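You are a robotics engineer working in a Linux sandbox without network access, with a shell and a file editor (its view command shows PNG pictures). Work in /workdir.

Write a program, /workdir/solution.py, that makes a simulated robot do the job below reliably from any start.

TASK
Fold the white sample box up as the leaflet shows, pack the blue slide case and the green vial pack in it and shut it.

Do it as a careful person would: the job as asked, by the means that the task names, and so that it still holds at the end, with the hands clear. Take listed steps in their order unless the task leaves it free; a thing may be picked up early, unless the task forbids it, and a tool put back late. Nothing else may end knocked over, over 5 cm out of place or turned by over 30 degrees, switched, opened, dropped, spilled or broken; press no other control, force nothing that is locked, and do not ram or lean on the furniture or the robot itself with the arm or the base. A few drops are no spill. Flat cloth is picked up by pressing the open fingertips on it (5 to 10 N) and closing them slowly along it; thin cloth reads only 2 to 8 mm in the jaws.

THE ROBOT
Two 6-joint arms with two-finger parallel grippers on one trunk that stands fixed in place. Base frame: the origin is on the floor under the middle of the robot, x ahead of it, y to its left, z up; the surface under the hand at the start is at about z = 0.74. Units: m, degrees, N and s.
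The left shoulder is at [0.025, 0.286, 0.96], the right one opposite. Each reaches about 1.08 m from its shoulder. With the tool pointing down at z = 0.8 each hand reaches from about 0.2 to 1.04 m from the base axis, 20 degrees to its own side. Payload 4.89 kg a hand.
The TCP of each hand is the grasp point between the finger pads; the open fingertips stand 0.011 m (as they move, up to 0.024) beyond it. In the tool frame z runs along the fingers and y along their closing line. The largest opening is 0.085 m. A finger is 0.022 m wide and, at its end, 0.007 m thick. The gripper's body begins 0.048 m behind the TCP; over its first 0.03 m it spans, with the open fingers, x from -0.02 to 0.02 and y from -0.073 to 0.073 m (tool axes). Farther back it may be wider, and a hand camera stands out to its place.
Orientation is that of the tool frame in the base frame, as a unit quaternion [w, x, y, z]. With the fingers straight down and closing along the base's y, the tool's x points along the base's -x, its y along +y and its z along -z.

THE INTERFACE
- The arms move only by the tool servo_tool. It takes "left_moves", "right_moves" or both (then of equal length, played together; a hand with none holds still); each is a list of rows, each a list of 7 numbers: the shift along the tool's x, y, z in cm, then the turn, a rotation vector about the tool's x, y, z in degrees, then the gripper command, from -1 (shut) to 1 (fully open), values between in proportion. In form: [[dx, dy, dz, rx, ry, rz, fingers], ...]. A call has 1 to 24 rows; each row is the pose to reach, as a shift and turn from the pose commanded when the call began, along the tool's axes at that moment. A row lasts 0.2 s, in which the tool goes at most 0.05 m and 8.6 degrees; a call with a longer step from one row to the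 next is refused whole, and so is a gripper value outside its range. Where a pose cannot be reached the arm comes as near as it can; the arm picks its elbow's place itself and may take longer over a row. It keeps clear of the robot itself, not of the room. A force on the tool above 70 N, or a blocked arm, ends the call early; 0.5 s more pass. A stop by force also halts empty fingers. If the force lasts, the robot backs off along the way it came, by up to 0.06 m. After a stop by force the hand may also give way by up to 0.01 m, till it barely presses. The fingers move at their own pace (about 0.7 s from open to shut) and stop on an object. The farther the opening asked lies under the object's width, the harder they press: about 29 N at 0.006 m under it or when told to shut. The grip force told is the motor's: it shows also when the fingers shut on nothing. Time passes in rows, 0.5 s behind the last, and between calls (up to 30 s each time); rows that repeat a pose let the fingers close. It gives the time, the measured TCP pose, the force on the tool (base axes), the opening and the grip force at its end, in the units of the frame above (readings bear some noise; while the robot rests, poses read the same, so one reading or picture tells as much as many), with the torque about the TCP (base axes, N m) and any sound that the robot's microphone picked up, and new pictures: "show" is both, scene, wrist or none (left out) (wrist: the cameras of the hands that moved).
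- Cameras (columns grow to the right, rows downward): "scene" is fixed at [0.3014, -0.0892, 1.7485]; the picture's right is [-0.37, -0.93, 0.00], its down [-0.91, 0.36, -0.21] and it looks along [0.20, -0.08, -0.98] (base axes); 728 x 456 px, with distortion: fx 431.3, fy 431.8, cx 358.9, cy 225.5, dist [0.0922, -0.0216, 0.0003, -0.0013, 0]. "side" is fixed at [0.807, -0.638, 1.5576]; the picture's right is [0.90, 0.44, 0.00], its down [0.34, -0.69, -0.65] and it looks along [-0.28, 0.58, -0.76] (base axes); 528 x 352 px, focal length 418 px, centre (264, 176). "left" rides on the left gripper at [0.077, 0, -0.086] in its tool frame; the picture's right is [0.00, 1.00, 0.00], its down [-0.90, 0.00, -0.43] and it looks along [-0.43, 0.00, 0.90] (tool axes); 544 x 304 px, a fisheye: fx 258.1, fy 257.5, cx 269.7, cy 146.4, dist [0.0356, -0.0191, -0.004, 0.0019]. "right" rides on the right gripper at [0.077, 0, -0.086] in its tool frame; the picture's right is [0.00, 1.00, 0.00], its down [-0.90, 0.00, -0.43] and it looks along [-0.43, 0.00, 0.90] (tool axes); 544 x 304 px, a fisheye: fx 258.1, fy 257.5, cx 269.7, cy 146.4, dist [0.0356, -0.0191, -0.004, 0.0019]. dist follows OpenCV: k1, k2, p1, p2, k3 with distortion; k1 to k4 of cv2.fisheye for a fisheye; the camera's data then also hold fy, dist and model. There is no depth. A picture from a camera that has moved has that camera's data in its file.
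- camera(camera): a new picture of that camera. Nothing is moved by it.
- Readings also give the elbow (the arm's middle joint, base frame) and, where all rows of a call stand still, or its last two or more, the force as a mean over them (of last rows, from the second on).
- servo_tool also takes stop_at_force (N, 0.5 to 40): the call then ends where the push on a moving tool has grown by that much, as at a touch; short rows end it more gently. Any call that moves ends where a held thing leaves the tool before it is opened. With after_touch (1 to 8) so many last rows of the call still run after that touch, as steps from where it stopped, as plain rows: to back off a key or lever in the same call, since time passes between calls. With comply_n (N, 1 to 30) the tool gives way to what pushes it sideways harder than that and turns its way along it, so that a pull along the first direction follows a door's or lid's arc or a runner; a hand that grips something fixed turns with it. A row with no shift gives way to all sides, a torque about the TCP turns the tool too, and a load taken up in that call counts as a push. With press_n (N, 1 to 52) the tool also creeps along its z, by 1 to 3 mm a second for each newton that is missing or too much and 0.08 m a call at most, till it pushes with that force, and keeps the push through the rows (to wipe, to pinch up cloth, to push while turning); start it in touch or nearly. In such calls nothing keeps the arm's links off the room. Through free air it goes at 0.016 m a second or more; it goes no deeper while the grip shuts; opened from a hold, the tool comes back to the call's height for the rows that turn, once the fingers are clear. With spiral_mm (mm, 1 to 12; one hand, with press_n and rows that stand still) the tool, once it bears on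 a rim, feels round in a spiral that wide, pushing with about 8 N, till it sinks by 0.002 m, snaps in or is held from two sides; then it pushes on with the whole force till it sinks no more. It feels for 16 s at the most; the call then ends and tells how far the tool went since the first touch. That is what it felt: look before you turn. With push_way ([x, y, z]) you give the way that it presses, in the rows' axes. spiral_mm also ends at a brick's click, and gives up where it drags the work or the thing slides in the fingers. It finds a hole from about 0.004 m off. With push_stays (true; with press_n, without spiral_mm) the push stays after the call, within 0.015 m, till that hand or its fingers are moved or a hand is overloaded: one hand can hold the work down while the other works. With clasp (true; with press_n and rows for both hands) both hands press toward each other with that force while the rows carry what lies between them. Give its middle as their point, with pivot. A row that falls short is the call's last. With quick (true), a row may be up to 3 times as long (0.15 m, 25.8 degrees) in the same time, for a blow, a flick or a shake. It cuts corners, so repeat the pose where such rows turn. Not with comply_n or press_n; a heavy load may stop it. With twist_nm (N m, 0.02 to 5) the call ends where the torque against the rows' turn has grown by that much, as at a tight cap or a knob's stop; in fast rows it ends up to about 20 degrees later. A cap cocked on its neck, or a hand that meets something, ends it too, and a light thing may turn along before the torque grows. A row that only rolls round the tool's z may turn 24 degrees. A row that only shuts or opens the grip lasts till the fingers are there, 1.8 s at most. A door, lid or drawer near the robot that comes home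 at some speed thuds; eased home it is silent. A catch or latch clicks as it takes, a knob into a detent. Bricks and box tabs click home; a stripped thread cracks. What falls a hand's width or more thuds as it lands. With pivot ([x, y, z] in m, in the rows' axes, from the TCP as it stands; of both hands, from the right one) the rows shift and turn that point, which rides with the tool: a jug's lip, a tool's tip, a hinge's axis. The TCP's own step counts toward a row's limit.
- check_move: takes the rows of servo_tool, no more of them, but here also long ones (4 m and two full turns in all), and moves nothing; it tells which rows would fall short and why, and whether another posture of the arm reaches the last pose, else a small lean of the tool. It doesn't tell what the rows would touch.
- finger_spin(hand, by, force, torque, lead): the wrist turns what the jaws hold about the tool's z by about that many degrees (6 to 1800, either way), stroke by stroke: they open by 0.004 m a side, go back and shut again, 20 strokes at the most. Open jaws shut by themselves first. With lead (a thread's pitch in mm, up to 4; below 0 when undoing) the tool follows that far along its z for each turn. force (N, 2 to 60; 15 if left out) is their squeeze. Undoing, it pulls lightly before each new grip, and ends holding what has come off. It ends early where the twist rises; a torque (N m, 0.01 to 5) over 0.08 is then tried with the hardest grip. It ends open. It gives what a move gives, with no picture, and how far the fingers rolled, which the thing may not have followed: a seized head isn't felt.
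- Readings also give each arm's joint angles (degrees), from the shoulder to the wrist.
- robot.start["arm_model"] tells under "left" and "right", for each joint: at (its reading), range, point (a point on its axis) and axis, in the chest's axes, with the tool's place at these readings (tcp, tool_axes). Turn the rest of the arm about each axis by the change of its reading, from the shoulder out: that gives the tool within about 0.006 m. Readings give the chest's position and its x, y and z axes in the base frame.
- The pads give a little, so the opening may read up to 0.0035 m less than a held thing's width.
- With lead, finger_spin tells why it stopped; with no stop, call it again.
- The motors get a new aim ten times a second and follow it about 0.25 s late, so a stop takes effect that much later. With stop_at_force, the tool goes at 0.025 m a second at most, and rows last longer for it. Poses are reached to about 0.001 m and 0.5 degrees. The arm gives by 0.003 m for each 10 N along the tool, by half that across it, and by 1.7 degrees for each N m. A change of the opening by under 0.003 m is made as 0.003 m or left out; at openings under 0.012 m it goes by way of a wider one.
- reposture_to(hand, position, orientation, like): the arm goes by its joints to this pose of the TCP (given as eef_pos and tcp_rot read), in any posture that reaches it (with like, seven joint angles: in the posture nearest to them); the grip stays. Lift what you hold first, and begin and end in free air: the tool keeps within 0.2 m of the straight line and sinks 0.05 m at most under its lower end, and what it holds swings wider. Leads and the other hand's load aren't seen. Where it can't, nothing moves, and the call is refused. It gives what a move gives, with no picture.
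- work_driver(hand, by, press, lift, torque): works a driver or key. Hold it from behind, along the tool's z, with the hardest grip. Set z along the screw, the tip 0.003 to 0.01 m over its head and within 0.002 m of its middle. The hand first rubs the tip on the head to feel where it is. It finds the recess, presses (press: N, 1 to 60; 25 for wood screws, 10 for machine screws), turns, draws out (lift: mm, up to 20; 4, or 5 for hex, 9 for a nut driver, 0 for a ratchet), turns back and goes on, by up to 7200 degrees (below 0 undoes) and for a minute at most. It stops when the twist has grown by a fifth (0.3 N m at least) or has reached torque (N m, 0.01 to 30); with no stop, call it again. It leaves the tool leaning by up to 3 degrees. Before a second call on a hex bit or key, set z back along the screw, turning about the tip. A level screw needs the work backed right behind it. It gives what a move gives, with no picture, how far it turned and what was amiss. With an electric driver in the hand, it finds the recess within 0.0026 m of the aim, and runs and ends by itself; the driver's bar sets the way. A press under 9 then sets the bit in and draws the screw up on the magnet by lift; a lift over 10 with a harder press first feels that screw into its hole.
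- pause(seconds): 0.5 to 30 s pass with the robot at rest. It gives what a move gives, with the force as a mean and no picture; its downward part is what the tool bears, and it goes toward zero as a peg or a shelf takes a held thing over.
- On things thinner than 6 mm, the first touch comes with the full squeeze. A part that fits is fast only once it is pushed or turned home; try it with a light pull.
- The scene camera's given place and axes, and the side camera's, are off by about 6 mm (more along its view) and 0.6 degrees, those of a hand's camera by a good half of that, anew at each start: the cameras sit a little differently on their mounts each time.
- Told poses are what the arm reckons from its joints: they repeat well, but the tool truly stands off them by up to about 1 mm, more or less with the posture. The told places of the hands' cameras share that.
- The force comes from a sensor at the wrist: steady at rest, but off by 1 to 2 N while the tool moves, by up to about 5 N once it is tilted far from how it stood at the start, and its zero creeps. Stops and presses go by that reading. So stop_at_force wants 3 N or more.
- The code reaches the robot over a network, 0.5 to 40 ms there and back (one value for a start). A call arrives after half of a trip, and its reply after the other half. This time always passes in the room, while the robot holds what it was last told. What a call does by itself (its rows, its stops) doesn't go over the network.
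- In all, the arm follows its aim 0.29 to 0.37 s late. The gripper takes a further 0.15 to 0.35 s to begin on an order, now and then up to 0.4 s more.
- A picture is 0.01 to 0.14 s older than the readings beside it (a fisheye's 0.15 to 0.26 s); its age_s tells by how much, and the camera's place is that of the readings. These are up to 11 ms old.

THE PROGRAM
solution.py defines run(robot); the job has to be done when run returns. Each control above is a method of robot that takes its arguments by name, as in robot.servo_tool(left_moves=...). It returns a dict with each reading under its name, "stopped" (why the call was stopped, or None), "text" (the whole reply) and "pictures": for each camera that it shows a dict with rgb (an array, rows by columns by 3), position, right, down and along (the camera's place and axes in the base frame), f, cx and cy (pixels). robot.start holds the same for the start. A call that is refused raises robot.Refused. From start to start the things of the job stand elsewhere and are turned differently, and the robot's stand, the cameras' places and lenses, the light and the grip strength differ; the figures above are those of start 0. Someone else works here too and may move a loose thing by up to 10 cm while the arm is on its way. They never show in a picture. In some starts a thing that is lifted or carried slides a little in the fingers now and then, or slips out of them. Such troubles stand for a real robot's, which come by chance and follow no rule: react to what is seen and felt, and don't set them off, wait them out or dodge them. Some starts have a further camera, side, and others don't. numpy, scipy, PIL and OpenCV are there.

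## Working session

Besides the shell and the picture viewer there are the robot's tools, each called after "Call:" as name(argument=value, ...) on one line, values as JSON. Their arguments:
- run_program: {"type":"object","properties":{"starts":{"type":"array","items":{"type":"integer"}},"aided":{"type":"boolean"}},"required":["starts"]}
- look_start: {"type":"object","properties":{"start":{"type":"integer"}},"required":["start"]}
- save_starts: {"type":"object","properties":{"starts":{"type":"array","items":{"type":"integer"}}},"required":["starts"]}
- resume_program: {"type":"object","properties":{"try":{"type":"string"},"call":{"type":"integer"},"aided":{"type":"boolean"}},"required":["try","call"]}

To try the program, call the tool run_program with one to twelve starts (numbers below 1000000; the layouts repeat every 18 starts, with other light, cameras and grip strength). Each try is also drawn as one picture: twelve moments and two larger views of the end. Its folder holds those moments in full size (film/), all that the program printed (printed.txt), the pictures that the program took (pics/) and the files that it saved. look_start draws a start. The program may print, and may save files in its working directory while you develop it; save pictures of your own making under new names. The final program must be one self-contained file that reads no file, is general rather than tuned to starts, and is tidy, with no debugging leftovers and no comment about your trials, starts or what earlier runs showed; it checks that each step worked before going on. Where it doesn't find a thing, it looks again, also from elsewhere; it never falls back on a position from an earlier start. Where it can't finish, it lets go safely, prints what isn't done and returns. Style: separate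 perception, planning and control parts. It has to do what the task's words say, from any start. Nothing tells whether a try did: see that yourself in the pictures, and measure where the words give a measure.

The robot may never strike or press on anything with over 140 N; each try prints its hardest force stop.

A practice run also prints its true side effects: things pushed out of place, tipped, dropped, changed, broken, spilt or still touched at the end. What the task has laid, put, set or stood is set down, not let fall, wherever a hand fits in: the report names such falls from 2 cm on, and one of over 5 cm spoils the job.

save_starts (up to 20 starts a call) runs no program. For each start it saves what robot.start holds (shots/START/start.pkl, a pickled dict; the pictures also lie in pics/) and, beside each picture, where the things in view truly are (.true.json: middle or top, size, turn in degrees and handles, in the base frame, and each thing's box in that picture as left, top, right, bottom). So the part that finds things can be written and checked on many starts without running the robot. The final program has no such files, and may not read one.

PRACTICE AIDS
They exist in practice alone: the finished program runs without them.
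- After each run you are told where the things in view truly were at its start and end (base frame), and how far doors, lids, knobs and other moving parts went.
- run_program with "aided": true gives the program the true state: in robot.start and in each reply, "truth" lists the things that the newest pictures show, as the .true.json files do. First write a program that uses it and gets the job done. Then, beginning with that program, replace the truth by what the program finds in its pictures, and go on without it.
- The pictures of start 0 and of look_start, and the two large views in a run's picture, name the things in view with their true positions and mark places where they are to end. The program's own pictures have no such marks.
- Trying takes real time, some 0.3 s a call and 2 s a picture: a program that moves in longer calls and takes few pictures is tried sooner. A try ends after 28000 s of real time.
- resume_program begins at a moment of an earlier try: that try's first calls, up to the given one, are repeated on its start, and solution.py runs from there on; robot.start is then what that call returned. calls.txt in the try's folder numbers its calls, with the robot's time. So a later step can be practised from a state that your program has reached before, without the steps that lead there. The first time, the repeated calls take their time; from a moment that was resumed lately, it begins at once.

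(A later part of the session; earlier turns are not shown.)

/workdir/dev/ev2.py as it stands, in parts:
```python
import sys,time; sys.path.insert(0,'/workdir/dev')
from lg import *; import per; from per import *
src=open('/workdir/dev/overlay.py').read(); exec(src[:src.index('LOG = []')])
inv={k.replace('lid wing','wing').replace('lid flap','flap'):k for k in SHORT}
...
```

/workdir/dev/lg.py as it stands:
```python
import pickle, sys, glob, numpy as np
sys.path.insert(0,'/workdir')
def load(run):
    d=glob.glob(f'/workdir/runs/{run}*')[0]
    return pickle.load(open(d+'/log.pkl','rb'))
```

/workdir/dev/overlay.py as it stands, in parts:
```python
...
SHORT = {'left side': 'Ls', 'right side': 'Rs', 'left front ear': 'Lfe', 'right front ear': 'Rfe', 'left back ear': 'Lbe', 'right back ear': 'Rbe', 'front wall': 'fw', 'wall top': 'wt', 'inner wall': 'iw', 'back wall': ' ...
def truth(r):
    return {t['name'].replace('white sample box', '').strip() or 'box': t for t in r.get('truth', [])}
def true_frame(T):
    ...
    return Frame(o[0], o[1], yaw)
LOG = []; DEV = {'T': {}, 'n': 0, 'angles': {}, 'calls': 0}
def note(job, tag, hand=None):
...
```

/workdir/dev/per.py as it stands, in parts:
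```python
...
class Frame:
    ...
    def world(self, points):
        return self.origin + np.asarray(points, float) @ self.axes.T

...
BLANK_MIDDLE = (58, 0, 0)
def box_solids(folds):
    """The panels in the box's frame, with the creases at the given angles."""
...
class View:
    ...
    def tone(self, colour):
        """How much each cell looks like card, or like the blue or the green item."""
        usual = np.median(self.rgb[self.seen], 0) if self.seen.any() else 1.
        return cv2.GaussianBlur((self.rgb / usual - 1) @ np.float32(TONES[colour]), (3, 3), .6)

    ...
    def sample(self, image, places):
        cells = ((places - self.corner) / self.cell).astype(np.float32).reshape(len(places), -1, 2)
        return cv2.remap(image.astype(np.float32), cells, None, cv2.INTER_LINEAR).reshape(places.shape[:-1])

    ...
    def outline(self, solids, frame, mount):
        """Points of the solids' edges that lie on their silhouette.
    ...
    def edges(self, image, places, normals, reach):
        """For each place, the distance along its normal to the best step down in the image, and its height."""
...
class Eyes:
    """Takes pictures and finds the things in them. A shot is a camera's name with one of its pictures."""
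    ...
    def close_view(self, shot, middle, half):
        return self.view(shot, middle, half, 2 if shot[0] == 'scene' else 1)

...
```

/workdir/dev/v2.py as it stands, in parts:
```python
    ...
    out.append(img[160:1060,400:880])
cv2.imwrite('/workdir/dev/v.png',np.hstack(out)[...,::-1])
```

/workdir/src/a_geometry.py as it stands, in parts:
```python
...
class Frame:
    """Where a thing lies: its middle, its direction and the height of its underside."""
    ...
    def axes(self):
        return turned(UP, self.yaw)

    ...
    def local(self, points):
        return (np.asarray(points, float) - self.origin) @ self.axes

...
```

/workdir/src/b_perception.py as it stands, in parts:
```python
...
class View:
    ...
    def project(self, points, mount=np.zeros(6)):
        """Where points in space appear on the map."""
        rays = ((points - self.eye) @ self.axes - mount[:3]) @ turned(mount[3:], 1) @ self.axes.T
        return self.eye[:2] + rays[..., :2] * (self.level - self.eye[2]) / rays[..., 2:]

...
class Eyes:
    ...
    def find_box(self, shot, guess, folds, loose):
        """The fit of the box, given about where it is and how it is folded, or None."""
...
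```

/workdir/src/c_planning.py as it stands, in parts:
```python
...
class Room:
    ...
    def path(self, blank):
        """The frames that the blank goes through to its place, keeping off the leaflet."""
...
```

Call:
run_program(starts=[21,26,31], aided=true)

```text
start 21: the program ran to its end; ended at 759 s after 381 calls; force stops 0; side effects: none; picture: runs/049_start21/film.png
truly, at the start (base frame, m): white sample box middle [0.56, -0.013, 0.741], turned 177.0 degrees; blue slide case middle [0.461, 0.237, 0.749], turned 159.0 degrees; white sample box inside top [0.56, -0.014, 0.743], turned 177.0 degrees; green vial pack middle [0.355, -0.183, 0.749], turned -153.0 degrees; white sample box inner wall middle [0.567, 0.137, 0.741], turned to 0.0 degrees (shut 90.0, open 0.0); white sample box wall top middle [0.566, 0.11, 0.741], turned to -0.0 degrees (shut 90.0, open 0.0); white sample box lid flap middle [0.547, -0.285, 0.741], turned to 0.0 degrees (shut 90.0, open 0.0); white sample box left lid wing middle [0.646, -0.206, 0.741], turned to 0.0 degrees (shut 90.0, open 0.0); white sample box front wall middle [0.564, 0.083, 0.741], turned to -0.0 degrees (shut 90.0, open 0.0); white sample box right front ear middle [0.459, 0.09, 0.741], turned to -0.0 degrees (shut 90.0, open 0.0); white sample box lid middle [0.551, -0.199, 0.741], turned to 0.0 degrees (shut 90.0, open 0.0); white sample box left front ear middle [0.67, 0.08, 0.741], turned to -0.0 degrees (shut 90.0, open 0.0); white sample box left back ear middle [0.661, -0.113, 0.741], turned to 0.0 degrees (shut 90.0, open 0.0); white sample box right lid wing middle [0.456, -0.197, 0.741], turned to 0.0 degrees (shut 90.0, open 0.0); white sample box back wall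 middle [0.555, -0.108, 0.741], turned to -0.0 degrees (shut 90.0, open 0.0); white sample box right side middle [0.454, -0.008, 0.741], turned to -0.0 degrees (shut 90.0, open 0.0)
truly, at the end (base frame, m): white sample box middle [0.546, -0.001, 0.741], turned -179.0 degrees; blue slide case middle [0.508, -0.001, 0.752], turned 91.0 degrees; white sample box inside top [0.546, -0.003, 0.743], turned -179.0 degrees; green vial pack middle [0.572, -0.002, 0.752], turned -89.0 degrees
truly, parts that move: white sample box inner wall turns from 90 (shut) to 0 (open) degrees: 0 at the start, 0 to 124.1 on the way, 86.5 at the end; white sample box wall top turns from 90 (shut) to 0 (open) degrees: -0 at the start, -0 to 95.8 on the way, 92.6 at the end; white sample box lid flap turns from 90 (shut) to 0 (open) degrees: 0 at the start, 0 to 103.9 on the way, 86.4 at the end; white sample box left lid wing turns from 90 (shut) to 0 (open) degrees: 0 at the start, 0 to 155.1 on the way, 89.9 at the end; white sample box front wall turns from 90 (shut) to 0 (open) degrees: -0 at the start, -0.1 to 90.9 on the way, 89.4 at the end; white sample box right front ear turns from 90 (shut) to 0 (open) degrees: -0 at the start, -0 to 152 on the way, 89.6 at the end; white sample box lid turns from 90 (shut) to 0 (open) degrees: 0 at the start, -0.3 to 93.3 on the way, 93.3 at the end; white sample box left front ear turns from 90 (shut) to 0 (open) degrees: -0 at the start, -0.5 to 151.4 on the way, 89.6 at the end
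76s c42 !! the green vial pack was not gripped  box[1, 0],0
135s c76 == 0  box[1, 1],0
212s c116 == 1 Ls=78 Rs=77 box[0, 0],0
247s c130 == 2 Ls=76 Rs=74 Lfe=87 Rfe=88 box[0, 1],0
286s c153 == 3 fw=38 wt=4 iw=14 box[1, 0],-0
349s c187 == 4 Ls=90 Rs=90 Lfe=90 Rfe=90 fw=90 wt=95 iw=85 box[1, 0],0
394s c206 == 5 Lbe=94 Rbe=96 wt=93 box[0, 0],0
501s c262 == 6 Lw=91 Rw=87 flap=50 box[2, -1],0
549s c280 == 7 bw=43 box[2, 0],0
628s c319 == 8  box[2, 0],0
680s c345 !! the lid did not stay shut Lbe=89 Rbe=89 bw=87 lid=93 flap=87 box[2, 1],0
759s c381 == 9  box[-1, -14],1
759s c381 DONE  box[-1, -14],1

start 26: the program ran to its end; ended at 705 s after 340 calls; force stops 0; side effects: none; picture: runs/049_start26/film.png
truly, at the start (base frame, m): white sample box middle [0.589, -0.045, 0.741], turned -100.0 degrees; blue slide case middle [0.687, 0.229, 0.749], turned 134.0 degrees; white sample box inside top [0.591, -0.046, 0.743], turned -100.0 degrees; green vial pack middle [0.528, -0.272, 0.749], turned -160.0 degrees; white sample box left side middle [0.608, 0.059, 0.741], turned to -0.0 degrees (shut 90.0, open 0.0); white sample box right back ear middle [0.665, -0.166, 0.741], turned to 0.0 degrees (shut 90.0, open 0.0); white sample box left front ear middle [0.512, 0.075, 0.741], turned to -0.0 degrees (shut 90.0, open 0.0); white sample box right lid wing middle [0.759, -0.172, 0.741], turned to 0.0 degrees (shut 90.0, open 0.0); white sample box left back ear middle [0.701, 0.042, 0.741], turned to 0.0 degrees (shut 90.0, open 0.0); white sample box right side middle [0.571, -0.149, 0.741], turned to -0.0 degrees (shut 90.0, open 0.0); white sample box left lid wing middle [0.792, 0.016, 0.741], turned to 0.0 degrees (shut 90.0, open 0.0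); white sample box right front ear middle [0.475, -0.132, 0.741], turned to -0.0 degrees (shut 90.0, open 0.0); white sample box front wall middle [0.495, -0.029, 0.741], turned to -0.0 degrees (shut 90.0, open 0.0); white sample box back wall middle [0.684, -0.062, 0.741], turned to -0.0 degrees (shut 90.0, open 0.0); white sample box lid middle [0.773, -0.078, 0.741], turned to -0.0 degrees (shut 90.0, open 0.0); white sample box wall top middle [0.468, -0.024, 0.741], turned to -0.0 degrees (shut 90.0, open 0.0)
truly, at the end (base frame, m): white sample box middle [0.561, 0.014, 0.741], turned -179.0 degrees; blue slide case middle [0.526, 0.014, 0.752], turned 92.0 degrees; white sample box inside top [0.561, 0.013, 0.743], turned -179.0 degrees; green vial pack middle [0.588, 0.012, 0.752], turned -89.0 degrees
truly, parts that move: white sample box left side turns from 90 (shut) to 0 (open) degrees: -0 at the start, -0 to 135.3 on the way, 89.6 at the end; white sample box right back ear turns from 90 (shut) to 0 (open) degrees: 0 at the start, -0.1 to 164.5 on the way, 89.4 at the end; white sample box left front ear turns from 90 (shut) to 0 (open) degrees: -0 at the start, -1.9 to 154.2 on the way, 89.6 at the end; white sample box right lid wing turns from 90 (shut) to 0 (open) degrees: 0 at the start, 0 to 155.6 on the way, 90.4 at the end; white sample box left back ear turns from 90 (shut) to 0 (open) degrees: 0 at the start, -1.9 to 162.2 on the way, 89.4 at the end; white sample box right side turns from 90 (shut) to 0 (open) degrees: -0 at the start, -0 to 132.1 on the way, 89.6 at the end; white sample box left lid wing turns from 90 (shut) to 0 (open) degrees: 0 at the start, 0 to 153.9 on the way, 89.4 at the end; white sample box right front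 ear turns from 90 (shut) to 0 (open) degrees: -0 at the start, -0 to 152 on the way, 89.6 at the end
116s c57 == 0  box[0, 0],-0
191s c97 == 1 Ls=79 Rs=77 box[0, -1],-0
226s c111 == 2 Ls=76 Rs=75 Lfe=89 Rfe=88 box[0, -1],-0
264s c134 == 3 fw=39 wt=9 iw=10 box[1, -1],-0
321s c166 == 4 Ls=90 Rs=90 Rfe=90 fw=90 wt=95 iw=85 box[1, -1],-0
366s c185 == 5 Lbe=94 Rbe=95 box[0, 1],-0
504s c256 == 6 wt=93 Lw=90 Rw=91 flap=50 box[2, 1],-0
557s c274 == 7 bw=43 box[2, 0],-0
642s c313 == 8  box[1, 0],-0
705s c340 == 9  box[2, -2],-0
705s c340 DONE  box[2, -2],-0

start 31: the program ran to its end; ended at 648 s after 317 calls; force stops 0; side effects: none; picture: runs/049_start31/film.png
truly, at the start (base frame, m): white sample box middle [0.573, 0.031, 0.741], turned -149.0 degrees; blue slide case middle [0.556, 0.298, 0.749], turned 164.0 degrees; white sample box inside top [0.574, 0.03, 0.743], turned -149.0 degrees; green vial pack middle [0.494, -0.305, 0.749], turned 109.0 degrees; white sample box left front ear middle [0.612, 0.169, 0.741], turned to -0.0 degrees (shut 90.0, open 0.0); white sample box inner wall middle [0.495, 0.16, 0.741], turned to 0.0 degrees (shut 90.0, open 0.0); white sample box wall top middle [0.509, 0.136, 0.741], turned to -0.0 degrees (shut 90.0, open 0.0); white sample box right lid wing middle [0.59, -0.18, 0.741], turned to 0.0 degrees (shut 90.0, open 0.0); white sample box front wall middle [0.523, 0.113, 0.741], turned to -0.0 degrees (shut 90.0, open 0.0); white sample box right back ear middle [0.532, -0.105, 0.741], turned to 0.0 degrees (shut 90.0, open 0.0); white sample box left side middle [0.663, 0.086, 0.741], turned to -0.0 degrees (shut 90.0, open 0.0); white sample box lid flap middle [0.714, -0.201, 0.741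], turned to 0.0 degrees (shut 90.0, open 0.0); white sample box lid middle [0.669, -0.128, 0.741], turned to 0.0 degrees (shut 90.0, open 0.0); white sample box right front ear middle [0.432, 0.06, 0.741], turned to -0.0 degrees (shut 90.0, open 0.0); white sample box back wall middle [0.622, -0.051, 0.741], turned to -0.0 degrees (shut 90.0, open 0.0); white sample box right side middle [0.482, -0.024, 0.741], turned to -0.0 degrees (shut 90.0, open 0.0)
truly, at the end (base frame, m): white sample box middle [0.561, 0.017, 0.741], turned 180.0 degrees; blue slide case middle [0.525, 0.018, 0.752], turned 89.0 degrees; white sample box inside top [0.561, 0.015, 0.743], turned 180.0 degrees; green vial pack middle [0.586, 0.018, 0.752], turned 89.0 degrees
truly, parts that move: white sample box left front ear turns from 90 (shut) to 0 (open) degrees: -0 at the start, -1 to 151.4 on the way, 89.6 at the end; white sample box inner wall turns from 90 (shut) to 0 (open) degrees: 0 at the start, 0 to 123.2 on the way, 86.4 at the end; white sample box wall top turns from 90 (shut) to 0 (open) degrees: -0 at the start, -0 to 95.8 on the way, 92.8 at the end; white sample box right lid wing turns from 90 (shut) to 0 (open) degrees: 0 at the start, 0 to 150.2 on the way, 87.8 at the end; white sample box front wall turns from 90 (shut) to 0 (open) degrees: -0 at the start, -0.1 to 90.8 on the way, 89.4 at the end; white sample box right back ear turns from 90 (shut) to 0 (open) degrees: 0 at the start, -0.1 to 164.7 on the way, 89.4 at the end; white sample box left side turns from 90 (shut) to 0 (open) degrees: -0 at the start, -0.2 to 134.7 on the way, 89.5 at the end; white sample box lid flap turns from 90 (shut) to 0 (open) degrees: 0 at the start, 0 to 103.1 on the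 way, 86.6 at the end
92s c47 == 0  box[2, 1],0
170s c87 == 1 Ls=78 Rs=77 box[0, 1],0
205s c101 == 2 Ls=76 Rs=74 Lfe=88 Rfe=88 box[0, 1],0
245s c124 == 3 fw=32 wt=10 iw=13 box[3, 1],0
308s c158 == 4 Ls=90 Rs=90 Lfe=90 Rfe=90 fw=90 wt=95 iw=85 box[4, 1],0
355s c177 == 5 Lbe=94 Rbe=96 wt=93 box[1, 1],0
458s c233 == 6 Lw=90 Rw=88 flap=50 box[4, 0],0
508s c251 == 7 bw=43 box[6, 1],-0
588s c290 == 8 lid=4 box[4, 1],0
648s c317 == 9  box[6, 2],0
648s c317 DONE  box[6, 2],0
```

```bash
cd /workdir; for r in 21 26 31; do echo "#### $r"; grep -E "^  (box|!!|calib)|==" runs/049_start$r/trace.txt | sed -n '/== 4/,$p' | cut -c1-130; done
```

```text
#### 21
== 4 roll the inner wall in and click its tabs home
  box left share 0.84 err [-0.8, -0.4],-0.1 at 544,-9,-91 fw 39/37.6 Ls 78/76.2 Rs 76/74.3
  box left share 0.88 err [-1.1, -0.3],-0.2 at 545,-7,-91 fw 91/89.5 Ls 91/89.9 Rs 90/89.9
== 5 fold the back ears in
  box right share 0.96 err [-1.8, -0.2],-0.4 at 545,-6,-91 Lbe 0/-0.5 Rbe 0/-0.1
  box right share 0.89 err [-0.6, -0.1],-0.3 at 545,-8,-91 Lbe 0/-0.5 Rbe -0/-0.1
  box right share 0.84 err [-0.3, -0.6],-0.2 at 545,-8,-91 Lbe 95/94.3 Rbe 0/-0.1
  box right share 0.91 err [-0.4, -0.3],-0.2 at 546,-8,-91 Lbe 95/94.3 Rbe 95/96.0
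== 6 crease the lid's wings and flap
  box right share 0.76 err [-0.6, 0.9],-0.3 at 547,-7,-91 Lw 0/0.4 Rw 0/0.4 flap 2/0.0
  box right share 0.70 err [0.8, 1.2],-0.6 at 548,-9,-92 Lw 91/90.8 Rw 3/0.4 flap 2/0.0
  box right share 0.75 err [0.6, 0.7],-0.3 at 548,-9,-90 Lw 91/90.8 Rw 89/87.4 flap 2/0.1
  box right share 0.74 err [-2.0, 0.8],-0.4 at 548,-6,-90 Lw 91/90.7 Rw 89/87.4 flap 46/50.0
== 7 raise the back wall and the lid
  box right share 0.82 err [-2.2, 0.1],-0.6 at 546,-5,-90 bw 0/0.0
  box right share 0.82 err [-2.4, -0.1],-0.1 at 547,-5,-90 bw 43/43.1
== 8 pack the slide case and the vial pack
  box left share 0.75 err [-1.6, -0.4],0.0 at 546,-6,-90 bw 44/42.9
  box left share 0.73 err [-1.2, -0.3],-0.3 at 545,-6,-90 bw 44/42.9
  box left share 0.72 err [-1.4, -0.3],-0.3 at 545,-6,-90 bw 44/42.9
  box left share 0.70 err [-1.5, -0.5],-0.2 at 546,-5,-89 bw 44/42.8
== 9 shut the lid
  box left share 0.77 err [-1.3, -0.3],-0.3 at 546,-6,-90 bw 39/42.8 lid 6/0.4
  box right share 0.82 err [-2.4, -1.0],-0.2 at 545,-1,-90 lid 85/92.7 Lw 69/90.0 Rw 89/87.7
  !! the lid did not stay shut
  box scene share 0.73  at 559,-4,-90 lid 88/ Lw 69/ Rw 89/
  box left share 0.85 err [-1.5, -0.7],0.1 at 546,-2,-90 bw 86/87.3 lid 78/92.7
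  box right None
  box scene share 0.79  at 560,-2,-90 lid 89/ Lw 89/ Rw 89/
#### 26
== 4 roll the inner wall in and click its tabs home
  box left share 0.80 err [-0.9, 1.0],0.1 at 558,10,-90 fw 41/38.4 Ls 78/76.1 Rs 77/74.7
  box left share 0.94 err [-1.3, 0.9],0.1 at 561,11,-90 fw 91/89.5 Ls 91/89.9 Rs 91/89.9
== 5 fold the back ears in
  box right share 0.89 err [-1.9, -0.1],-0.0 at 560,12,-90 Lbe -1/-1.1 Rbe -1/-0.1
  box right share 0.76 err [-0.3, -0.1],-0.1 at 560,11,-90 Lbe -2/-1.1 Rbe -1/-0.1
  box right share 0.82 err [-0.3, -0.4],0.1 at 560,11,-90 Lbe 95/94.2 Rbe -0/-0.1
  box right share 0.83 err [-0.2, -0.7],0.2 at 560,10,-90 Lbe 95/94.2 Rbe 95/95.4
== 6 crease the lid's wings and flap
  box right share 0.76 err [-0.5, -0.3],0.0 at 561,11,-90 Lw 3/0.4 Rw 0/0.4 flap 4/0.0
  box right share 0.76 err [-0.5, -0.6],-0.0 at 561,11,-90 Lw 90/90.1 Rw 1/0.5 flap 5/0.0
  box right share 0.69 err [-0.6, -0.3],-0.4 at 563,11,-90 Lw 88/90.1 Rw 48/10.9 flap 1/0.0
  box right share 0.73 err [-0.3, -0.4],-0.1 at 562,10,-89 Lw 89/90.1 Rw 93/91.2 flap 1/0.0
  box right share 0.67 err [-2.1, -1.1],0.1 at 562,12,-89 Lw 89/90.1 Rw 93/91.2 flap 49/49.5
== 7 raise the back wall and the lid
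  box right share 0.71 err [-1.8, -1.5],0.3 at 559,12,-89 bw 0/0.0
  box right share 0.79 err [-2.5, -0.9],0.3 at 561,13,-89 bw 43/42.9
== 8 pack the slide case and the vial pack
  box left share 0.74 err [-1.0, 0.2],0.2 at 562,12,-89 bw 44/42.7
  box left share 0.65 err [-0.8, 0.6],0.2 at 562,12,-89 bw 43/42.7
  box left share 0.66 err [-1.0, -0.1],-0.0 at 561,12,-89 bw 42/42.7
  box left share 0.67 err [-0.7, 0.5],0.2 at 562,12,-89 bw 43/42.7
== 9 shut the lid
  box left share 0.71 err [-0.9, 0.1],0.3 at 561,12,-89 bw 36/42.7 lid 11/0.3
  box right share 0.81 err [-1.7, 1.8],0.0 at 563,16,-89 lid 92/93.0 Lw 89/89.4 Rw 89/90.4
#### 31
== 4 roll the inner wall in and click its tabs home
  box left share 0.88 err [0.1, -0.5],-0.1 at 558,7,-91 fw 36/32.0 Ls 78/76.1 Rs 76/74.0
  box left share 0.81 err [-3.7, -0.6],-0.1 at 559,12,-91 fw 95/89.5 Ls 91/89.9 Rs 91/89.9
== 5 fold the back ears in
  box right share 0.74 err [-6.1, -0.3],0.0 at 560,14,-91 Lbe 0/-0.9 Rbe -1/-0.1
  box right share 0.78 err [-1.4, -0.6],-0.1 at 559,11,-91 Lbe 1/-0.9 Rbe -0/-0.1
  box right share 0.78 err [-1.3, -0.4],-0.1 at 560,11,-91 Lbe 95/93.6 Rbe -0/-0.1
  box right share 0.77 err [-1.3, -0.7],-0.0 at 560,11,-91 Lbe 95/93.6 Rbe 95/95.6
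== 6 crease the lid's wings and flap
  box right share 0.75 err [-1.0, 0.1],-0.1 at 560,11,-91 Lw 5/0.4 Rw -1/0.4 flap 5/-0.0
  box right share 0.78 err [-1.8, 0.4],-0.2 at 562,11,-91 Lw 90/90.2 Rw 0/0.5 flap 4/0.0
  box right share 0.81 err [-1.7, -0.4],-0.2 at 562,11,-90 Lw 90/90.2 Rw 89/87.9 flap 5/0.0
  box right share 0.72 err [-4.0, -0.3],-0.0 at 562,14,-90 Lw 89/90.2 Rw 90/87.9 flap 46/49.5
== 7 raise the back wall and the lid
  box right share 0.74 err [-5.5, -0.3],-0.0 at 560,16,-90 bw 2/0.0
  box right share 0.69 err [-6.5, -0.6],0.0 at 561,17,-90 bw 46/43.4
== 8 pack the slide case and the vial pack
  box left share 0.80 err [-4.2, -1.1],-0.4 at 560,15,-90 bw 43/
  box left share 0.73 err [-3.9, -1.2],-0.3 at 560,15,-90 bw 43/43.3
  box left share 0.75 err [-3.9, -1.2],-0.2 at 560,15,-90 bw 43/43.3
  box left share 0.75 err [-4.1, -1.4],-0.2 at 560,15,-90 bw 43/43.2
== 9 shut the lid
  box left share 0.75 err [-4.1, -1.5],-0.2 at 560,15,-90 bw 40/43.2 lid 4/3.6
  box right share 0.62 err [-6.2, -1.9],0.0 at 559,23,-90 lid 88/93.0 Lw 89/89.4 Rw 72/87.8
```

```bash
cd /workdir; cat src/a_*.py src/b_*.py > dev/per.py; cat > dev/v3.py <<'E'
# v3.py run:call ... : overlay of the TRUE box (truth frame + angles) on the map
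import sys; sys.path.insert(0,'/workdir/dev')
from lg import *; from per import *
src=open('/workdir/dev/overlay.py').read(); exec(src[:src.index('LOG = []')])
out=[]
for a in sys.argv[1:]:
    run,c=a.split(':'); L=load(run); eyes=Eyes(None); eyes.mounts=L['mounts']; folds={}
    for e in L['log']:
        if e['truth']:
            T=truth(e); folds.update({k.replace('lid wing','wing').replace('lid flap','flap'):T[k]['now'] for k in SHORT if k in T})
        if e['call']>=int(c): break
    box=true_frame(T); shot=(e['camera'],e['picture']); print(run,e['call'],e['camera'],{k:np.round(v,1).tolist() for k,v in L['mounts'].items() if k==e['camera']})
    w=eyes.close_view(shot,box.world(BLANK_MIDDLE),320)
    img=np.clip(w.rgb,0,255).astype(np.uint8).copy()
    m,p,n=w.outline(box_solids(folds),box,np.zeros(6)); o,h=w.edges(w.tone('card'),p,n,3); s=w.sample(w.seen,p)>.99
    img=cv2.resize(img,None,fx=2*w.cell,fy=2*w.cell)
    for pp,oo,hh,ss in zip(p,o,h,s):
        col=(0,0,255) if not ss else (255,0,0) if hh<=.15 else (255,160,0) if abs(oo)>1.5*w.cell else (0,200,0)
        cv2.circle(img,tuple(int(x) for x in (pp-w.corner)*2+1),2,col,-1)
    out.append(img[140:1140,400:880])
cv2.imwrite('/workdir/dev/v.png',np.hstack(out)[...,::-1])
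E
python3 dev/v3.py 049_start31:159 049_start31:315 049_start21:344
```

```text
049_start31 160 right {'right': [-1.1, -2.2, -1.5, 0.0, -0.1, 0.3]}
049_start31 316 right {'right': [-1.1, -2.2, -1.5, 0.0, -0.1, 0.3]}
049_start21 345 right {'right': [-0.6, 0.3, -1.8, 0.0, 0.1, 0.1]}
```

View /workdir/dev/v.png

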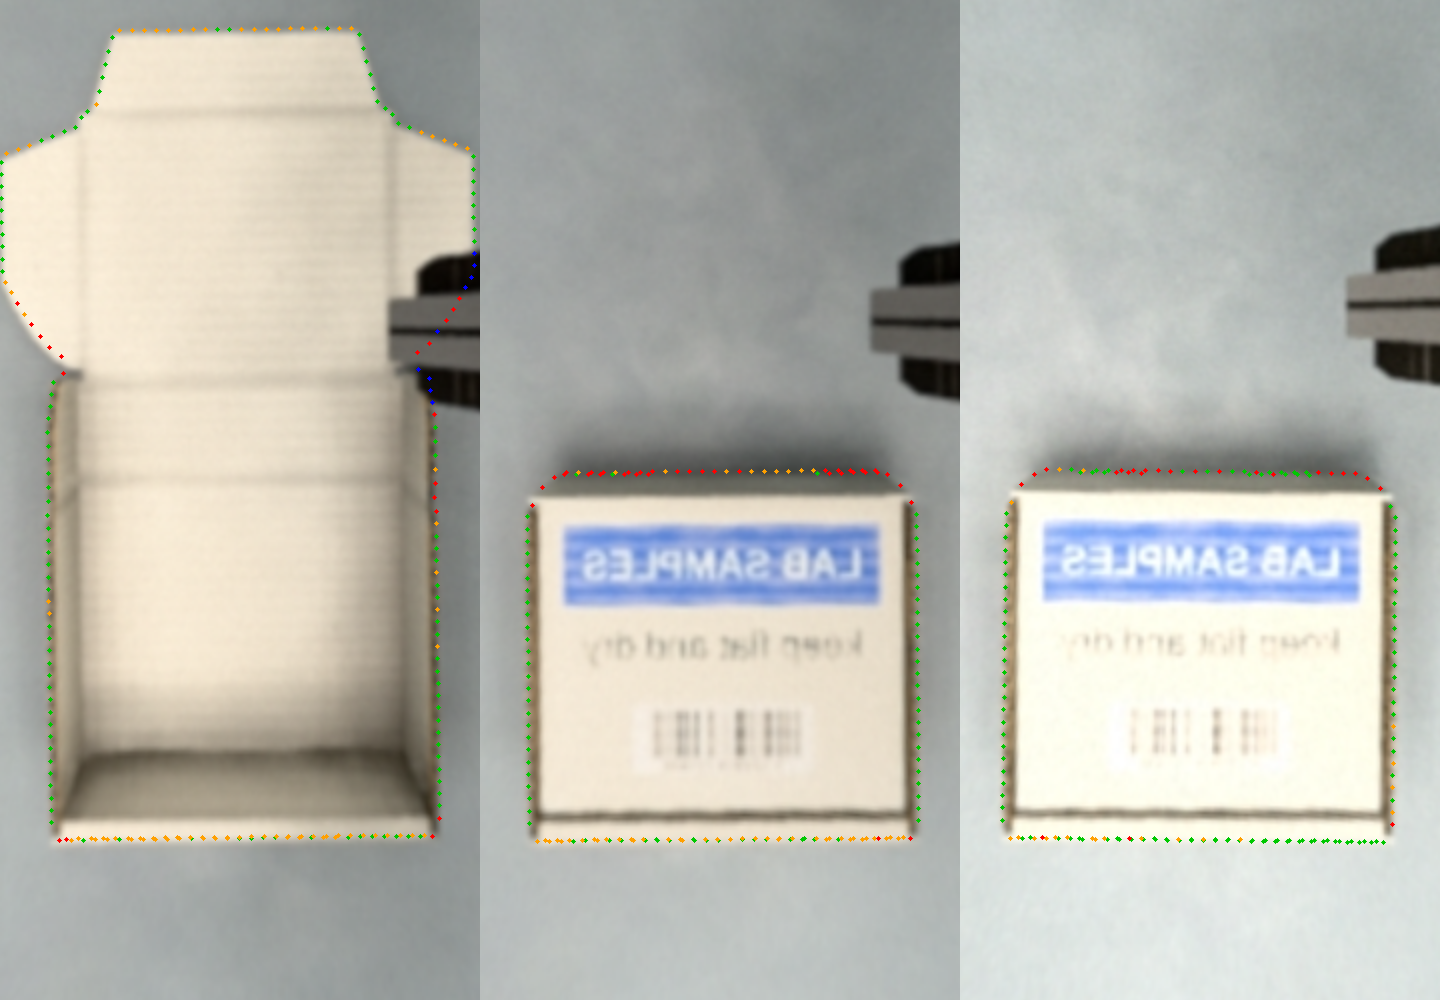

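```bash
cd /workdir; cat > /tmp/t.py <<'E'
import sys; sys.path.insert(0,'/workdir/dev')
from lg import *; from per import *
src=open('/workdir/dev/overlay.py').read(); exec(src[:src.index('LOG = []')])
L=load('049_start31'); eyes=Eyes(None); eyes.mounts=L['mounts']
for e in L['log']:
    if e['call'] in (160,165,177,251,316) or 150<e['call']<170:
        T=truth(e); t=true_frame(T); print(e['call'],e['box'],t)
        for k in ('box','left side','right side','back wall','front wall'):
            if k in T: print('   ',k,np.round(t.local(np.array(T[k].get('pivot',T[k]['centre']))*1000),1),T[k].get('yaw'))
        f=eyes.find_box((e['camera'],e['picture']),Frame(**e['box']),e['folds'],e['loose']); print('  ',f.frame,f.share)
E
python3 /tmp/t.py
```

```text
158 {'x': np.float64(557.8518697918323), 'y': np.float64(7.467399511816274), 'yaw': np.float64(-90.55061891920586), 'z': 740.0} Frame(x=np.float64(559.8466462047728), y=np.float64(8.198063898929579), yaw=np.float64(-90.6400143146152), z=740.0)
    box [0.2 0.2 2. ] 179.0
    left side [ 0.3 81.2  2. ] None
    right side [  0.1 -81.9   2. ] None
    back wall [71.2 -0.1  2. ] None
    front wall [-71.8   0.4   2. ] None
   Frame(x=np.float64(559.2570084435125), y=np.float64(11.856045310224083), yaw=np.float64(-90.69565286447165), z=740.0) 0.8121546961325967
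160 {'x': np.float64(559.2570084435125), 'y': np.float64(11.856045310224083), 'yaw': np.float64(-90.69565286447165), 'z': 740.0} Frame(x=np.float64(559.8466462047728), y=np.float64(8.198063898929579), yaw=np.float64(-90.6400143146152), z=740.0)
    box [0.2 0.2 2. ] 179.0
    left side [ 0.3 81.2  2. ] None
    right side [  0.1 -81.9   2. ] None
    back wall [71.2 -0.1  2. ] None
    front wall [-71.8   0.4   2. ] None
   Frame(x=np.float64(559.5717487863135), y=np.float64(14.31539231817839), yaw=np.float64(-90.62604849041458), z=740.0) 0.7373271889400922
165 {'x': np.float64(559.5717487863135), 'y': np.float64(14.31539231817839), 'yaw': np.float64(-90.62604849041458), 'z': 740.0} Frame(x=np.float64(559.8466462047728), y=np.float64(9.198063898929579), yaw=np.float64(-90.6400143146152), z=740.0)
    box [0.2 0.2 1. ] 179.0
    left side [ 0.3 81.2  1. ] None
    right side [  0.1 -81.9   1. ] None
    back wall [71.2 -0.1  1. ] None
    front wall [-71.8   0.4   1. ] None
   Frame(x=np.float64(559.3012211448186), y=np.float64(10.593423509759962), yaw=np.float64(-90.75288747392078), z=740.0) 0.7795698924731183
177 {'x': np.float64(559.8053475489422), 'y': np.float64(10.9866118447809), 'yaw': np.float64(-90.7679375822298), 'z': 740.0} Frame(x=np.float64(560.3590359073111), y=np.float64(10.031256355407834), yaw=np.float64(-90.66289047650656), z=740.0)
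    box [ 0.  -0.4  1. ] 179.0
    left side [ 0.1 81.6  1. ] None
    right side [ -0.  -81.4   1. ] None
    back wall [72.   0.5  1. ] None
    front wall [-72.   -0.2   1. ] None
   Frame(x=np.float64(559.6585097551589), y=np.float64(11.317911638980947), yaw=np.float64(-90.67269692521249), z=740.0) 0.7715736040609137
316 {'x': np.float64(559.6857285817136), 'y': np.float64(15.311246917620194), 'yaw': np.float64(-90.2066504663219), 'z': 740.0} Frame(x=np.float64(560.622489006055), y=np.float64(17.17458148586448), yaw=np.float64(-90.39152902114013), z=740.0)
    box [0.2 0.4 1. ] 180.0
    left side [-0.4 81.4  1. ] None
    right side [ -0.3 -81.6   1. ] None
    back wall [72.2 -0.1  1. ] NoneTraceback (most recent call last):
  File "/tmp/t.py", line 10, in <module>
    f=eyes.find_box((e['camera'],e['picture']),Frame(**e['box']),e['folds'],e['loose']); print('  ',f.frame,f.share)
                                                                                                    ^^^^^^^
AttributeError: 'NoneType' object has no attribute 'frame'
```

```bash
cd /workdir; cat > /tmp/t.py <<'E'
import sys; sys.path.insert(0,'/workdir/dev')
from lg import *; from per import *
import matplotlib; matplotlib.use('Agg'); import matplotlib.pyplot as plt
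src=open('/workdir/dev/overlay.py').read(); exec(src[:src.index('LOG = []')])
fig,ax=plt.subplots(3,3,figsize=(15,10))
for row,(run,call) in enumerate((('049_start31',160),('047_start16',147),('047_start5',182))):
    L=load(run); eyes=Eyes(None); eyes.mounts=L['mounts']
    e=[e for e in L['log'] if e['call']==call][0]; t=true_frame(truth(e))
    w=eyes.close_view((e['camera'],e['picture']),t.world(BLANK_MIDDLE),320)
    for col,(P,d) in enumerate((([(-73.3,v,49.5) for v in range(-60,60,3)],(-1,0,0)),([(292.5,v,3) for v in range(-50,50,3)],(1,0,0)),([(u,-117,3) for u in range(175,230,3)],(0,-1,0)))):
        pl=w.project(t.world(P)); n=(t.axes@d)[:2]; off=np.arange(-14,15,1.)
        lines=pl[:,None]+n*off[:,None]
        for c,k in enumerate('rgb'): ax[row,col].plot(off,w.sample(w.rgb[...,c],lines).mean(0),k)
        ax[row,col].plot(off,150+80*w.sample(w.tone('card'),lines).mean(0),'k'); ax[row,col].grid(); ax[row,col].set_title(run)
plt.savefig('/workdir/dev/v.png',dpi=80)
E
python3 /tmp/t.py
```

```text
Traceback (most recent call last):
  File "/tmp/t.py", line 3, in <module>
    import matplotlib; matplotlib.use('Agg'); import matplotlib.pyplot as plt
    ^^^^^^^^^^^^^^^^^
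ModuleNotFoundError: No module named 'matplotlib'
```

View /workdir/dev/v.png

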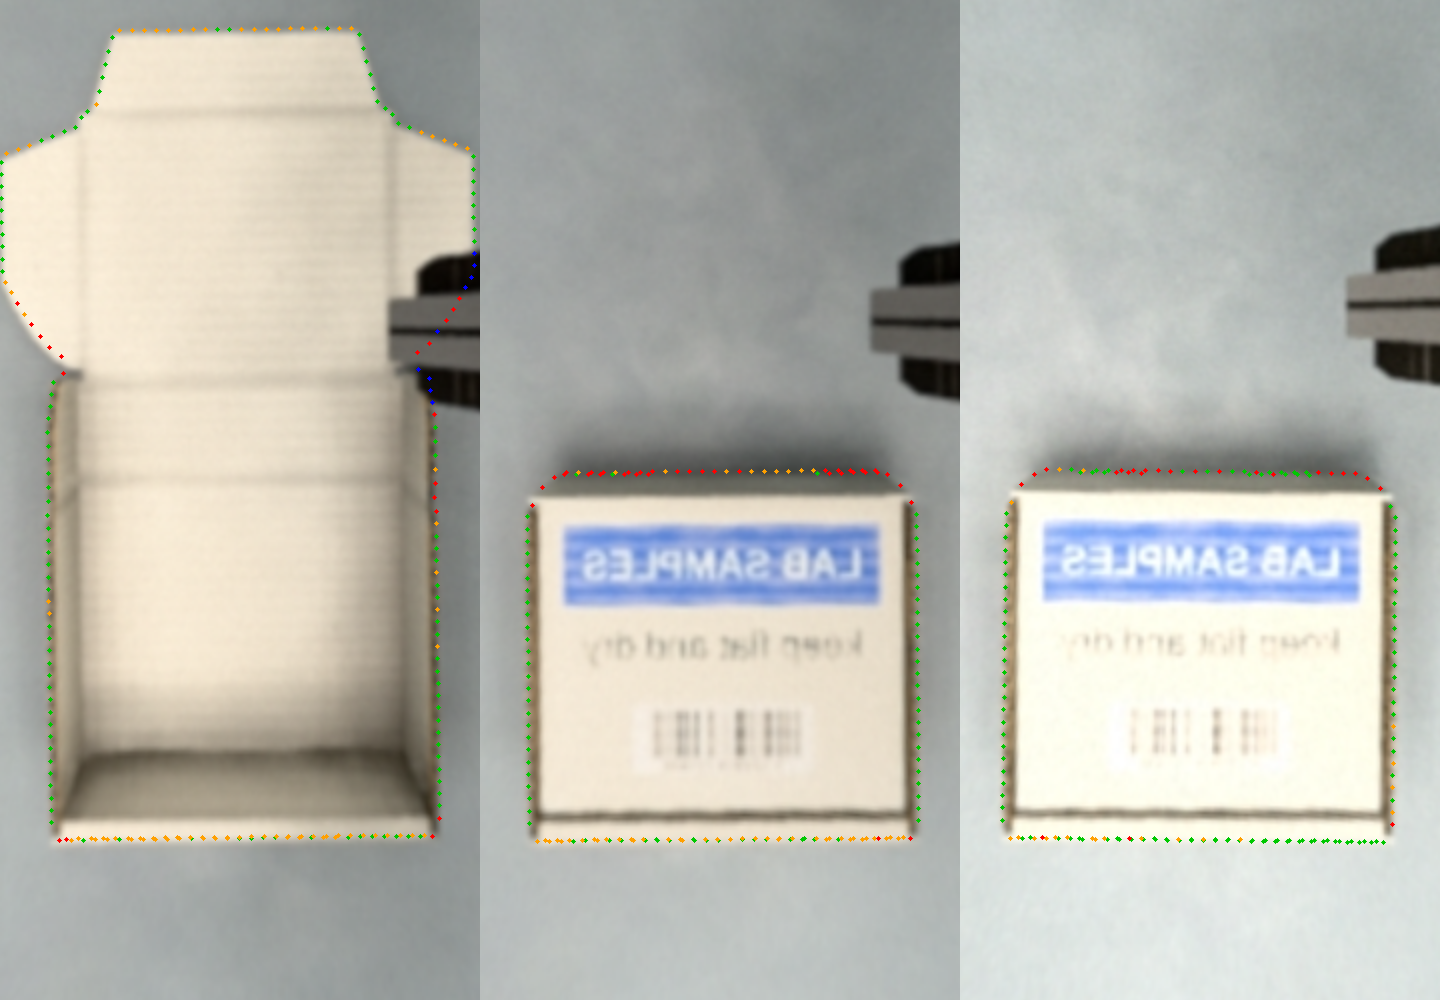

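```bash
cd /workdir; cat > /tmp/t.py <<'E'
import sys; sys.path.insert(0,'/workdir/dev')
from lg import *; from per import *
src=open('/workdir/dev/overlay.py').read(); exec(src[:src.index('LOG = []')])
np.set_printoptions(linewidth=200)
for row,(run,call) in enumerate((('049_start31',160),('047_start16',147),('047_start5',182))):
    L=load(run); eyes=Eyes(None); eyes.mounts=L['mounts']
    e=[e for e in L['log'] if e['call']==call][0]; t=true_frame(truth(e))
    w=eyes.close_view((e['camera'],e['picture']),t.world(BLANK_MIDDLE),320)
    for name,P,d in (('fw',[(-73.3,v,49.5) for v in range(-60,60,3)],(-1,0,0)),('flap',[(292.5,v,3) for v in range(-50,50,3)],(1,0,0))):
        pl=w.project(t.world(P)); n=(t.axes@d)[:2]; off=np.arange(-8,15,1.)
        lines=pl[:,None]+n*off[:,None]; print(run,name); print('  ',' '.join(f'{o:4.0f}' for o in off))
        for c in (0,2): print('rgb'[c],'',' '.join(f'{o:4.0f}' for o in w.sample(w.rgb[...,c],lines).mean(0)))
        print('t ',' '.join(f'{o:4.0f}' for o in 100*w.sample(w.tone('card'),lines).mean(0)))
E
python3 /tmp/t.py
```

```text
049_start31 fw
     -8   -7   -6   -5   -4   -3   -2   -1    0    1    2    3    4    5    6    7    8    9   10   11   12   13   14
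r   202  214  222  227  230  231  229  226  218  207  193  180  170  163  160  159  159  159  159  159  159  159  159
b   171  183  191  196  199  200  201  199  195  187  178  169  163  160  159  160  160  161  161  161  161  162  162
t    71   76   79   82   82   82   78   73   65   54   41   29   18   10    5    1   -1   -2   -2   -3   -3   -3   -3
049_start31 flap
     -8   -7   -6   -5   -4   -3   -2   -1    0    1    2    3    4    5    6    7    8    9   10   11   12   13   14
r   236  237  237  235  228  214  193  171  154  146  143  143  144  145  146  146  147  147  147  147  147  147  147
b   203  204  205  205  201  191  176  160  148  144  144  146  147  148  149  150  151  151  151  151  151  151  151
t    89   88   87   82   74   61   44   25   10   -0   -6   -9   -9  -10  -10  -10  -10  -10  -10  -10  -10  -10  -11
047_start16 fw
     -8   -7   -6   -5   -4   -3   -2   -1    0    1    2    3    4    5    6    7    8    9   10   11   12   13   14
r   226  230  231  233  233  233  231  222  205  178  157  151  149  150  150  150  150  150  150  151  151  151  151
b   195  198  199  201  203  204  205  200  187  166  150  148  149  151  153  153  153  153  154  154  154  155  155
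t    84   86   87   88   87   84   78   67   51   32   16    5   -1   -4   -6   -6   -7   -7   -7   -7   -6   -6   -6
047_start16 flap
     -8   -7   -6   -5   -4   -3   -2   -1    0    1    2    3    4    5    6    7    8    9   10   11   12   13   14
r   225  223  223  223  224  224  221  210  179  148  131  129  129  130  131  132  134  135  136  137  138  138  138
b   193  192  192  192  193  194  194  188  164  140  128  130  133  134  136  137  139  140  141  142  143  144  144
t    84   84   83   84   83   81   74   61   38   14   -3  -11  -15  -16  -16  -16  -16  -16  -16  -16  -16  -16  -16
047_start5 fw
     -8   -7   -6   -5   -4   -3   -2   -1    0    1    2    3    4    5    6    7    8    9   10   11   12   13   14
r   255  255  255  255  255  254  254  252  248  240  229  222  219  218  218  218  218  218  218  218  218  218  218
b   254  254  255  255  255  255  255  255  254  251  246  243  243  244  245  246  246  247  247  247  248  248  248
t    56   56   56   55   55   55   54   51   45   36   25   17   12    9    8    7    6    6    6    5    5    5    5
047_start5 flap
     -8   -7   -6   -5   -4   -3   -2   -1    0    1    2    3    4    5    6    7    8    9   10   11   12   13   14
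r   255  255  255  255  254  254  253  243  219  201  195  194  195  196  198  199  200  201  201  202  202  202  202
b   255  255  255  255  255  255  255  251  237  228  227  229  231  232  234  236  237  238  239  239  240  240  240
t    55   55   55   55   55   53   50   40   19    2   -8  -11  -12  -12  -12  -12  -12  -11  -12  -12  -11  -11  -11
```

```bash
cd /workdir; sed -n '/== 6/,/== 7/p' runs/049_start26/trace.txt | sed 's/Ls=90 //; s/Rs=90 //; s/[LR][fb]e=[0-9]* //g; s/fw=89 wt=9. iw=86//' | cut -c1-150 | sed -n 24,66p; echo; sed -n '/== 8/,/== 9/p' runs/049_start31/trace.txt | sed 's/Ls=90 //; s/Rs=90 //; s/[LR][fb]e=[0-9]* //g; s/fw=89 wt=9. iw=86//' | cut -c1-150 | grep -B3 -A1 "lid=" | head -20
```

```text
c209 413s r [208.5, -134.5, 0.3] F[-1.0, -0.4, 1.6] w0  Lw=90 STOP stopped in row 4 (right hand): the force on the tool changed
c210 414s r [207.9, -129.7, 0.0] F[0.5, -1.7, 2.6] w0  Lw=90
c211 416s r [208.3, -127.8, 0.3] F[-0.2, -5.7, 3.0] w0  Lw=90
c212 417s r [208.1, -127.3, 0.2] F[1.7, -11.4, 4.5] w0  Lw=90
c213 418s r [208.8, -126.6, 0.6] F[1.4, -7.6, -0.6] w0  Lw=90
c214 419s r [209.2, -125.2, 3.8] F[1.6, -10.8, -1.8] w0  Lw=90 Rw=6
c215 420s r [209.3, -124.1, 8.2] F[3.7, -11.4, -1.7] w0  Lw=90 Rw=12
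c216 421s r [209.8, -121.4, 13.3] F[3.2, -12.8, -0.9] w0  Lw=90 Rw=20
c217 422s r [210.1, -117.8, 19.2] F[4.9, -15.5, 2.4] w0  Lw=90 Rw=29
c218 423s r [208.0, -133.4, 2.3] F[0.7, -0.5, -0.3] w0  Lw=90 Rw=9
c219 428s r [207.7, -61.3, 14.5] F[0.2, -0.4, 0.0] w0  Lw=90 Rw=11
c221 437s r [208.1, -115.8, 75.1] F[0.1, 0.1, -0.5] w0  Lw=90 Rw=11
c222 439s r [250.3, 34.9, 149.1] F[-0.8, -0.8, 0.6] w0  Lw=90 Rw=11
  box right share 0.69 err [-0.6, -0.3],-0.4 at 563,11,-90 Lw 88/90.1 Rw 48/10.9 flap 1/0.0
c224 447s r [208.4, -135.3, 4.1] F[-0.0, -0.8, -0.1] w0  Lw=90 Rw=11
c225 449s r [208.0, -135.5, 0.2] F[-0.4, -0.2, 0.5] w0  Lw=90 Rw=11 STOP stopped in row 6 (right hand): the force on the tool changed
c226 450s r [208.5, -129.2, 0.2] F[0.2, -0.5, 0.8] w0  Lw=90 Rw=11
c227 451s r [207.8, -126.4, 0.1] F[0.8, -4.2, 2.7] w0  Lw=90 Rw=11
c228 452s r [207.8, -126.2, 0.1] F[0.0, -12.2, 4.7] w0  Lw=90 Rw=10
c229 454s r [208.0, -125.9, 0.9] F[-1.0, -11.0, 1.0] w0  Lw=90 Rw=12
c230 455s r [208.1, -124.7, 5.1] F[1.1, -10.9, 0.8] w0  Lw=90 Rw=18
c231 456s r [208.1, -123.0, 10.5] F[0.6, -9.3, 0.3] w0  Lw=90 Rw=26
c232 457s r [207.9, -120.1, 15.4] F[1.2, -13.8, 3.0] w0  Lw=90 Rw=34
c233 458s r [208.1, -115.1, 21.7] F[2.4, -10.2, 3.8] w0  Lw=90 Rw=46
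c234 459s r [207.5, -131.8, 1.9] F[-0.0, -0.8, 0.1] w0  Lw=90 Rw=19
c235 464s r [207.8, -60.5, 15.1] F[-0.7, -3.8, 2.5] w0  Lw=90 Rw=155
c237 472s r [207.4, -114.0, 74.7] F[0.4, -0.3, -0.3] w0  Lw=90 Rw=91
c238 474s r [249.9, 34.3, 150.9] F[-0.4, -1.2, 0.4] w0  Lw=90 Rw=91
  box right share 0.73 err [-0.3, -0.4],-0.1 at 562,10,-89 Lw 89/90.1 Rw 93/91.2 flap 1/0.0
c240 479s r [299.9, -0.5, 90.8] F[-0.1, -0.8, 0.0] w0  Lw=90 Rw=91
c241 481s r [310.3, -0.3, 4.7] F[0.3, -0.9, 0.5] w0  Lw=90 Rw=91
c242 483s r [310.6, -0.1, 0.5] F[0.4, -0.5, -0.2] w0  Lw=90 Rw=91 STOP stopped in row 8 (right hand): the force on the tool changed
c243 484s r [305.0, -0.1, 0.3] F[1.2, -0.3, 1.1] w0  Lw=90 Rw=91
c244 485s r [303.7, 0.1, 0.1] F[6.3, -1.6, 1.8] w0  Lw=90 Rw=91
c245 486s r [303.6, 0.0, 0.2] F[12.8, -1.4, 1.8] w0  Lw=90 Rw=91
c246 488s r [303.3, -0.1, 1.2] F[13.2, -0.6, -0.5] w0  Lw=90 Rw=91
c247 488s r [302.8, -0.1, 5.2] F[14.0, -3.6, -0.8] w0  Lw=90 Rw=91 flap=7
c248 490s r [301.8, -0.0, 10.8] F[13.0, -0.9, -0.8] w0  Lw=90 Rw=91 flap=16
c249 491s r [299.4, 0.1, 17.6] F[16.4, -3.3, 2.8] w0  Lw=90 Rw=91 flap=26
c250 492s r [295.6, 0.1, 24.2] F[13.6, -3.7, 4.6] w0  Lw=90 Rw=91 flap=36
c251 493s r [309.5, 0.0, 2.0] F[-0.2, -0.7, 0.1] w0  Lw=90 Rw=91 flap=13
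c252 496s r [264.7, 0.3, 30.3] F[3.6, -1.2, 0.7] w0  Lw=90 Rw=91 flap=90
c254 500s r [291.4, 1.0, 75.0] F[-0.1, -0.8, -1.0] w0  Lw=90 Rw=91 flap=50

== 8 pack the slide case and the vial pack
c252 511s l [-9.6, 34.7, 189.9] F[-0.1, -0.4, 0.3] w0  lid=4 Lw=90 Rw=88 flap=49
  box left share 0.80 err [-4.2, -1.1],-0.4 at 560,15,-90 bw 43/
--
c259 524s l [-282.7, -7.5, 24.4] F[-0.1, 0.1, 0.5] w65  bw=43 Rw=88 flap=49
c260 525s l [-283.0, -7.1, 9.2] F[-0.2, 0.1, 1.0] w65  bw=43 Rw=88 flap=49
c261 527s l [-283.0, -7.1, 3.6] F[-0.2, -0.4, 0.9] w39  bw=43 Rw=88 flap=49
c262 531s l [-190.0, -5.0, 29.8] F[0.0, 0.0, -0.1] w39  bw=43 lid=4 Rw=88
  blue left at 554,205,26,90 true [556.0, 204.0, 26.0] 90.0 tilt 0
c264 533s l [1.7, -34.2, 68.1] F[-0.5, 0.2, 0.1] w39  bw=43 lid=4 Rw=88
c265 536s l [1.5, -33.8, 14.9] F[0.1, 0.1, 0.2] w39  bw=43 lid=4 Rw=88
c266 539s l [1.7, -33.6, 6.5] F[-0.4, 0.3, 1.9] w39  bw=43 lid=4 Rw=88 STOP stopped in row 10 (left hand): the force on the tool changed
c267 541s l [1.8, -33.6, 8.1] F[-0.2, 0.2, 0.8] w45  bw=43 lid=4 Rw=88
c268 543s l [2.3, -33.9, 87.6] F[-0.3, -0.0, 0.5] w45  bw=43 lid=4 Rw=88
c269 547s l [-10.0, 35.1, 189.7] F[-0.5, -0.1, 0.9] w0  bw=43 lid=4 Lw=90 flap=49
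  box left share 0.73 err [-3.9, -1.2],-0.3 at 560,15,-90 bw 43/43.3
  blue left at 526,13,3,90 true [526.0, 12.0, 3.0] 90.0 tilt 0
c271 549s l [-10.1, 35.2, 189.7] F[-0.0, 0.3, 0.9] w0  bw=43 lid=4 Lw=90 flap=49
  box left share 0.75 err [-3.9, -1.2],-0.2 at 560,15,-90 bw 43/43.3
  green left None true [679.0, -382.0, 0.0] 109.0 tilt 0
```

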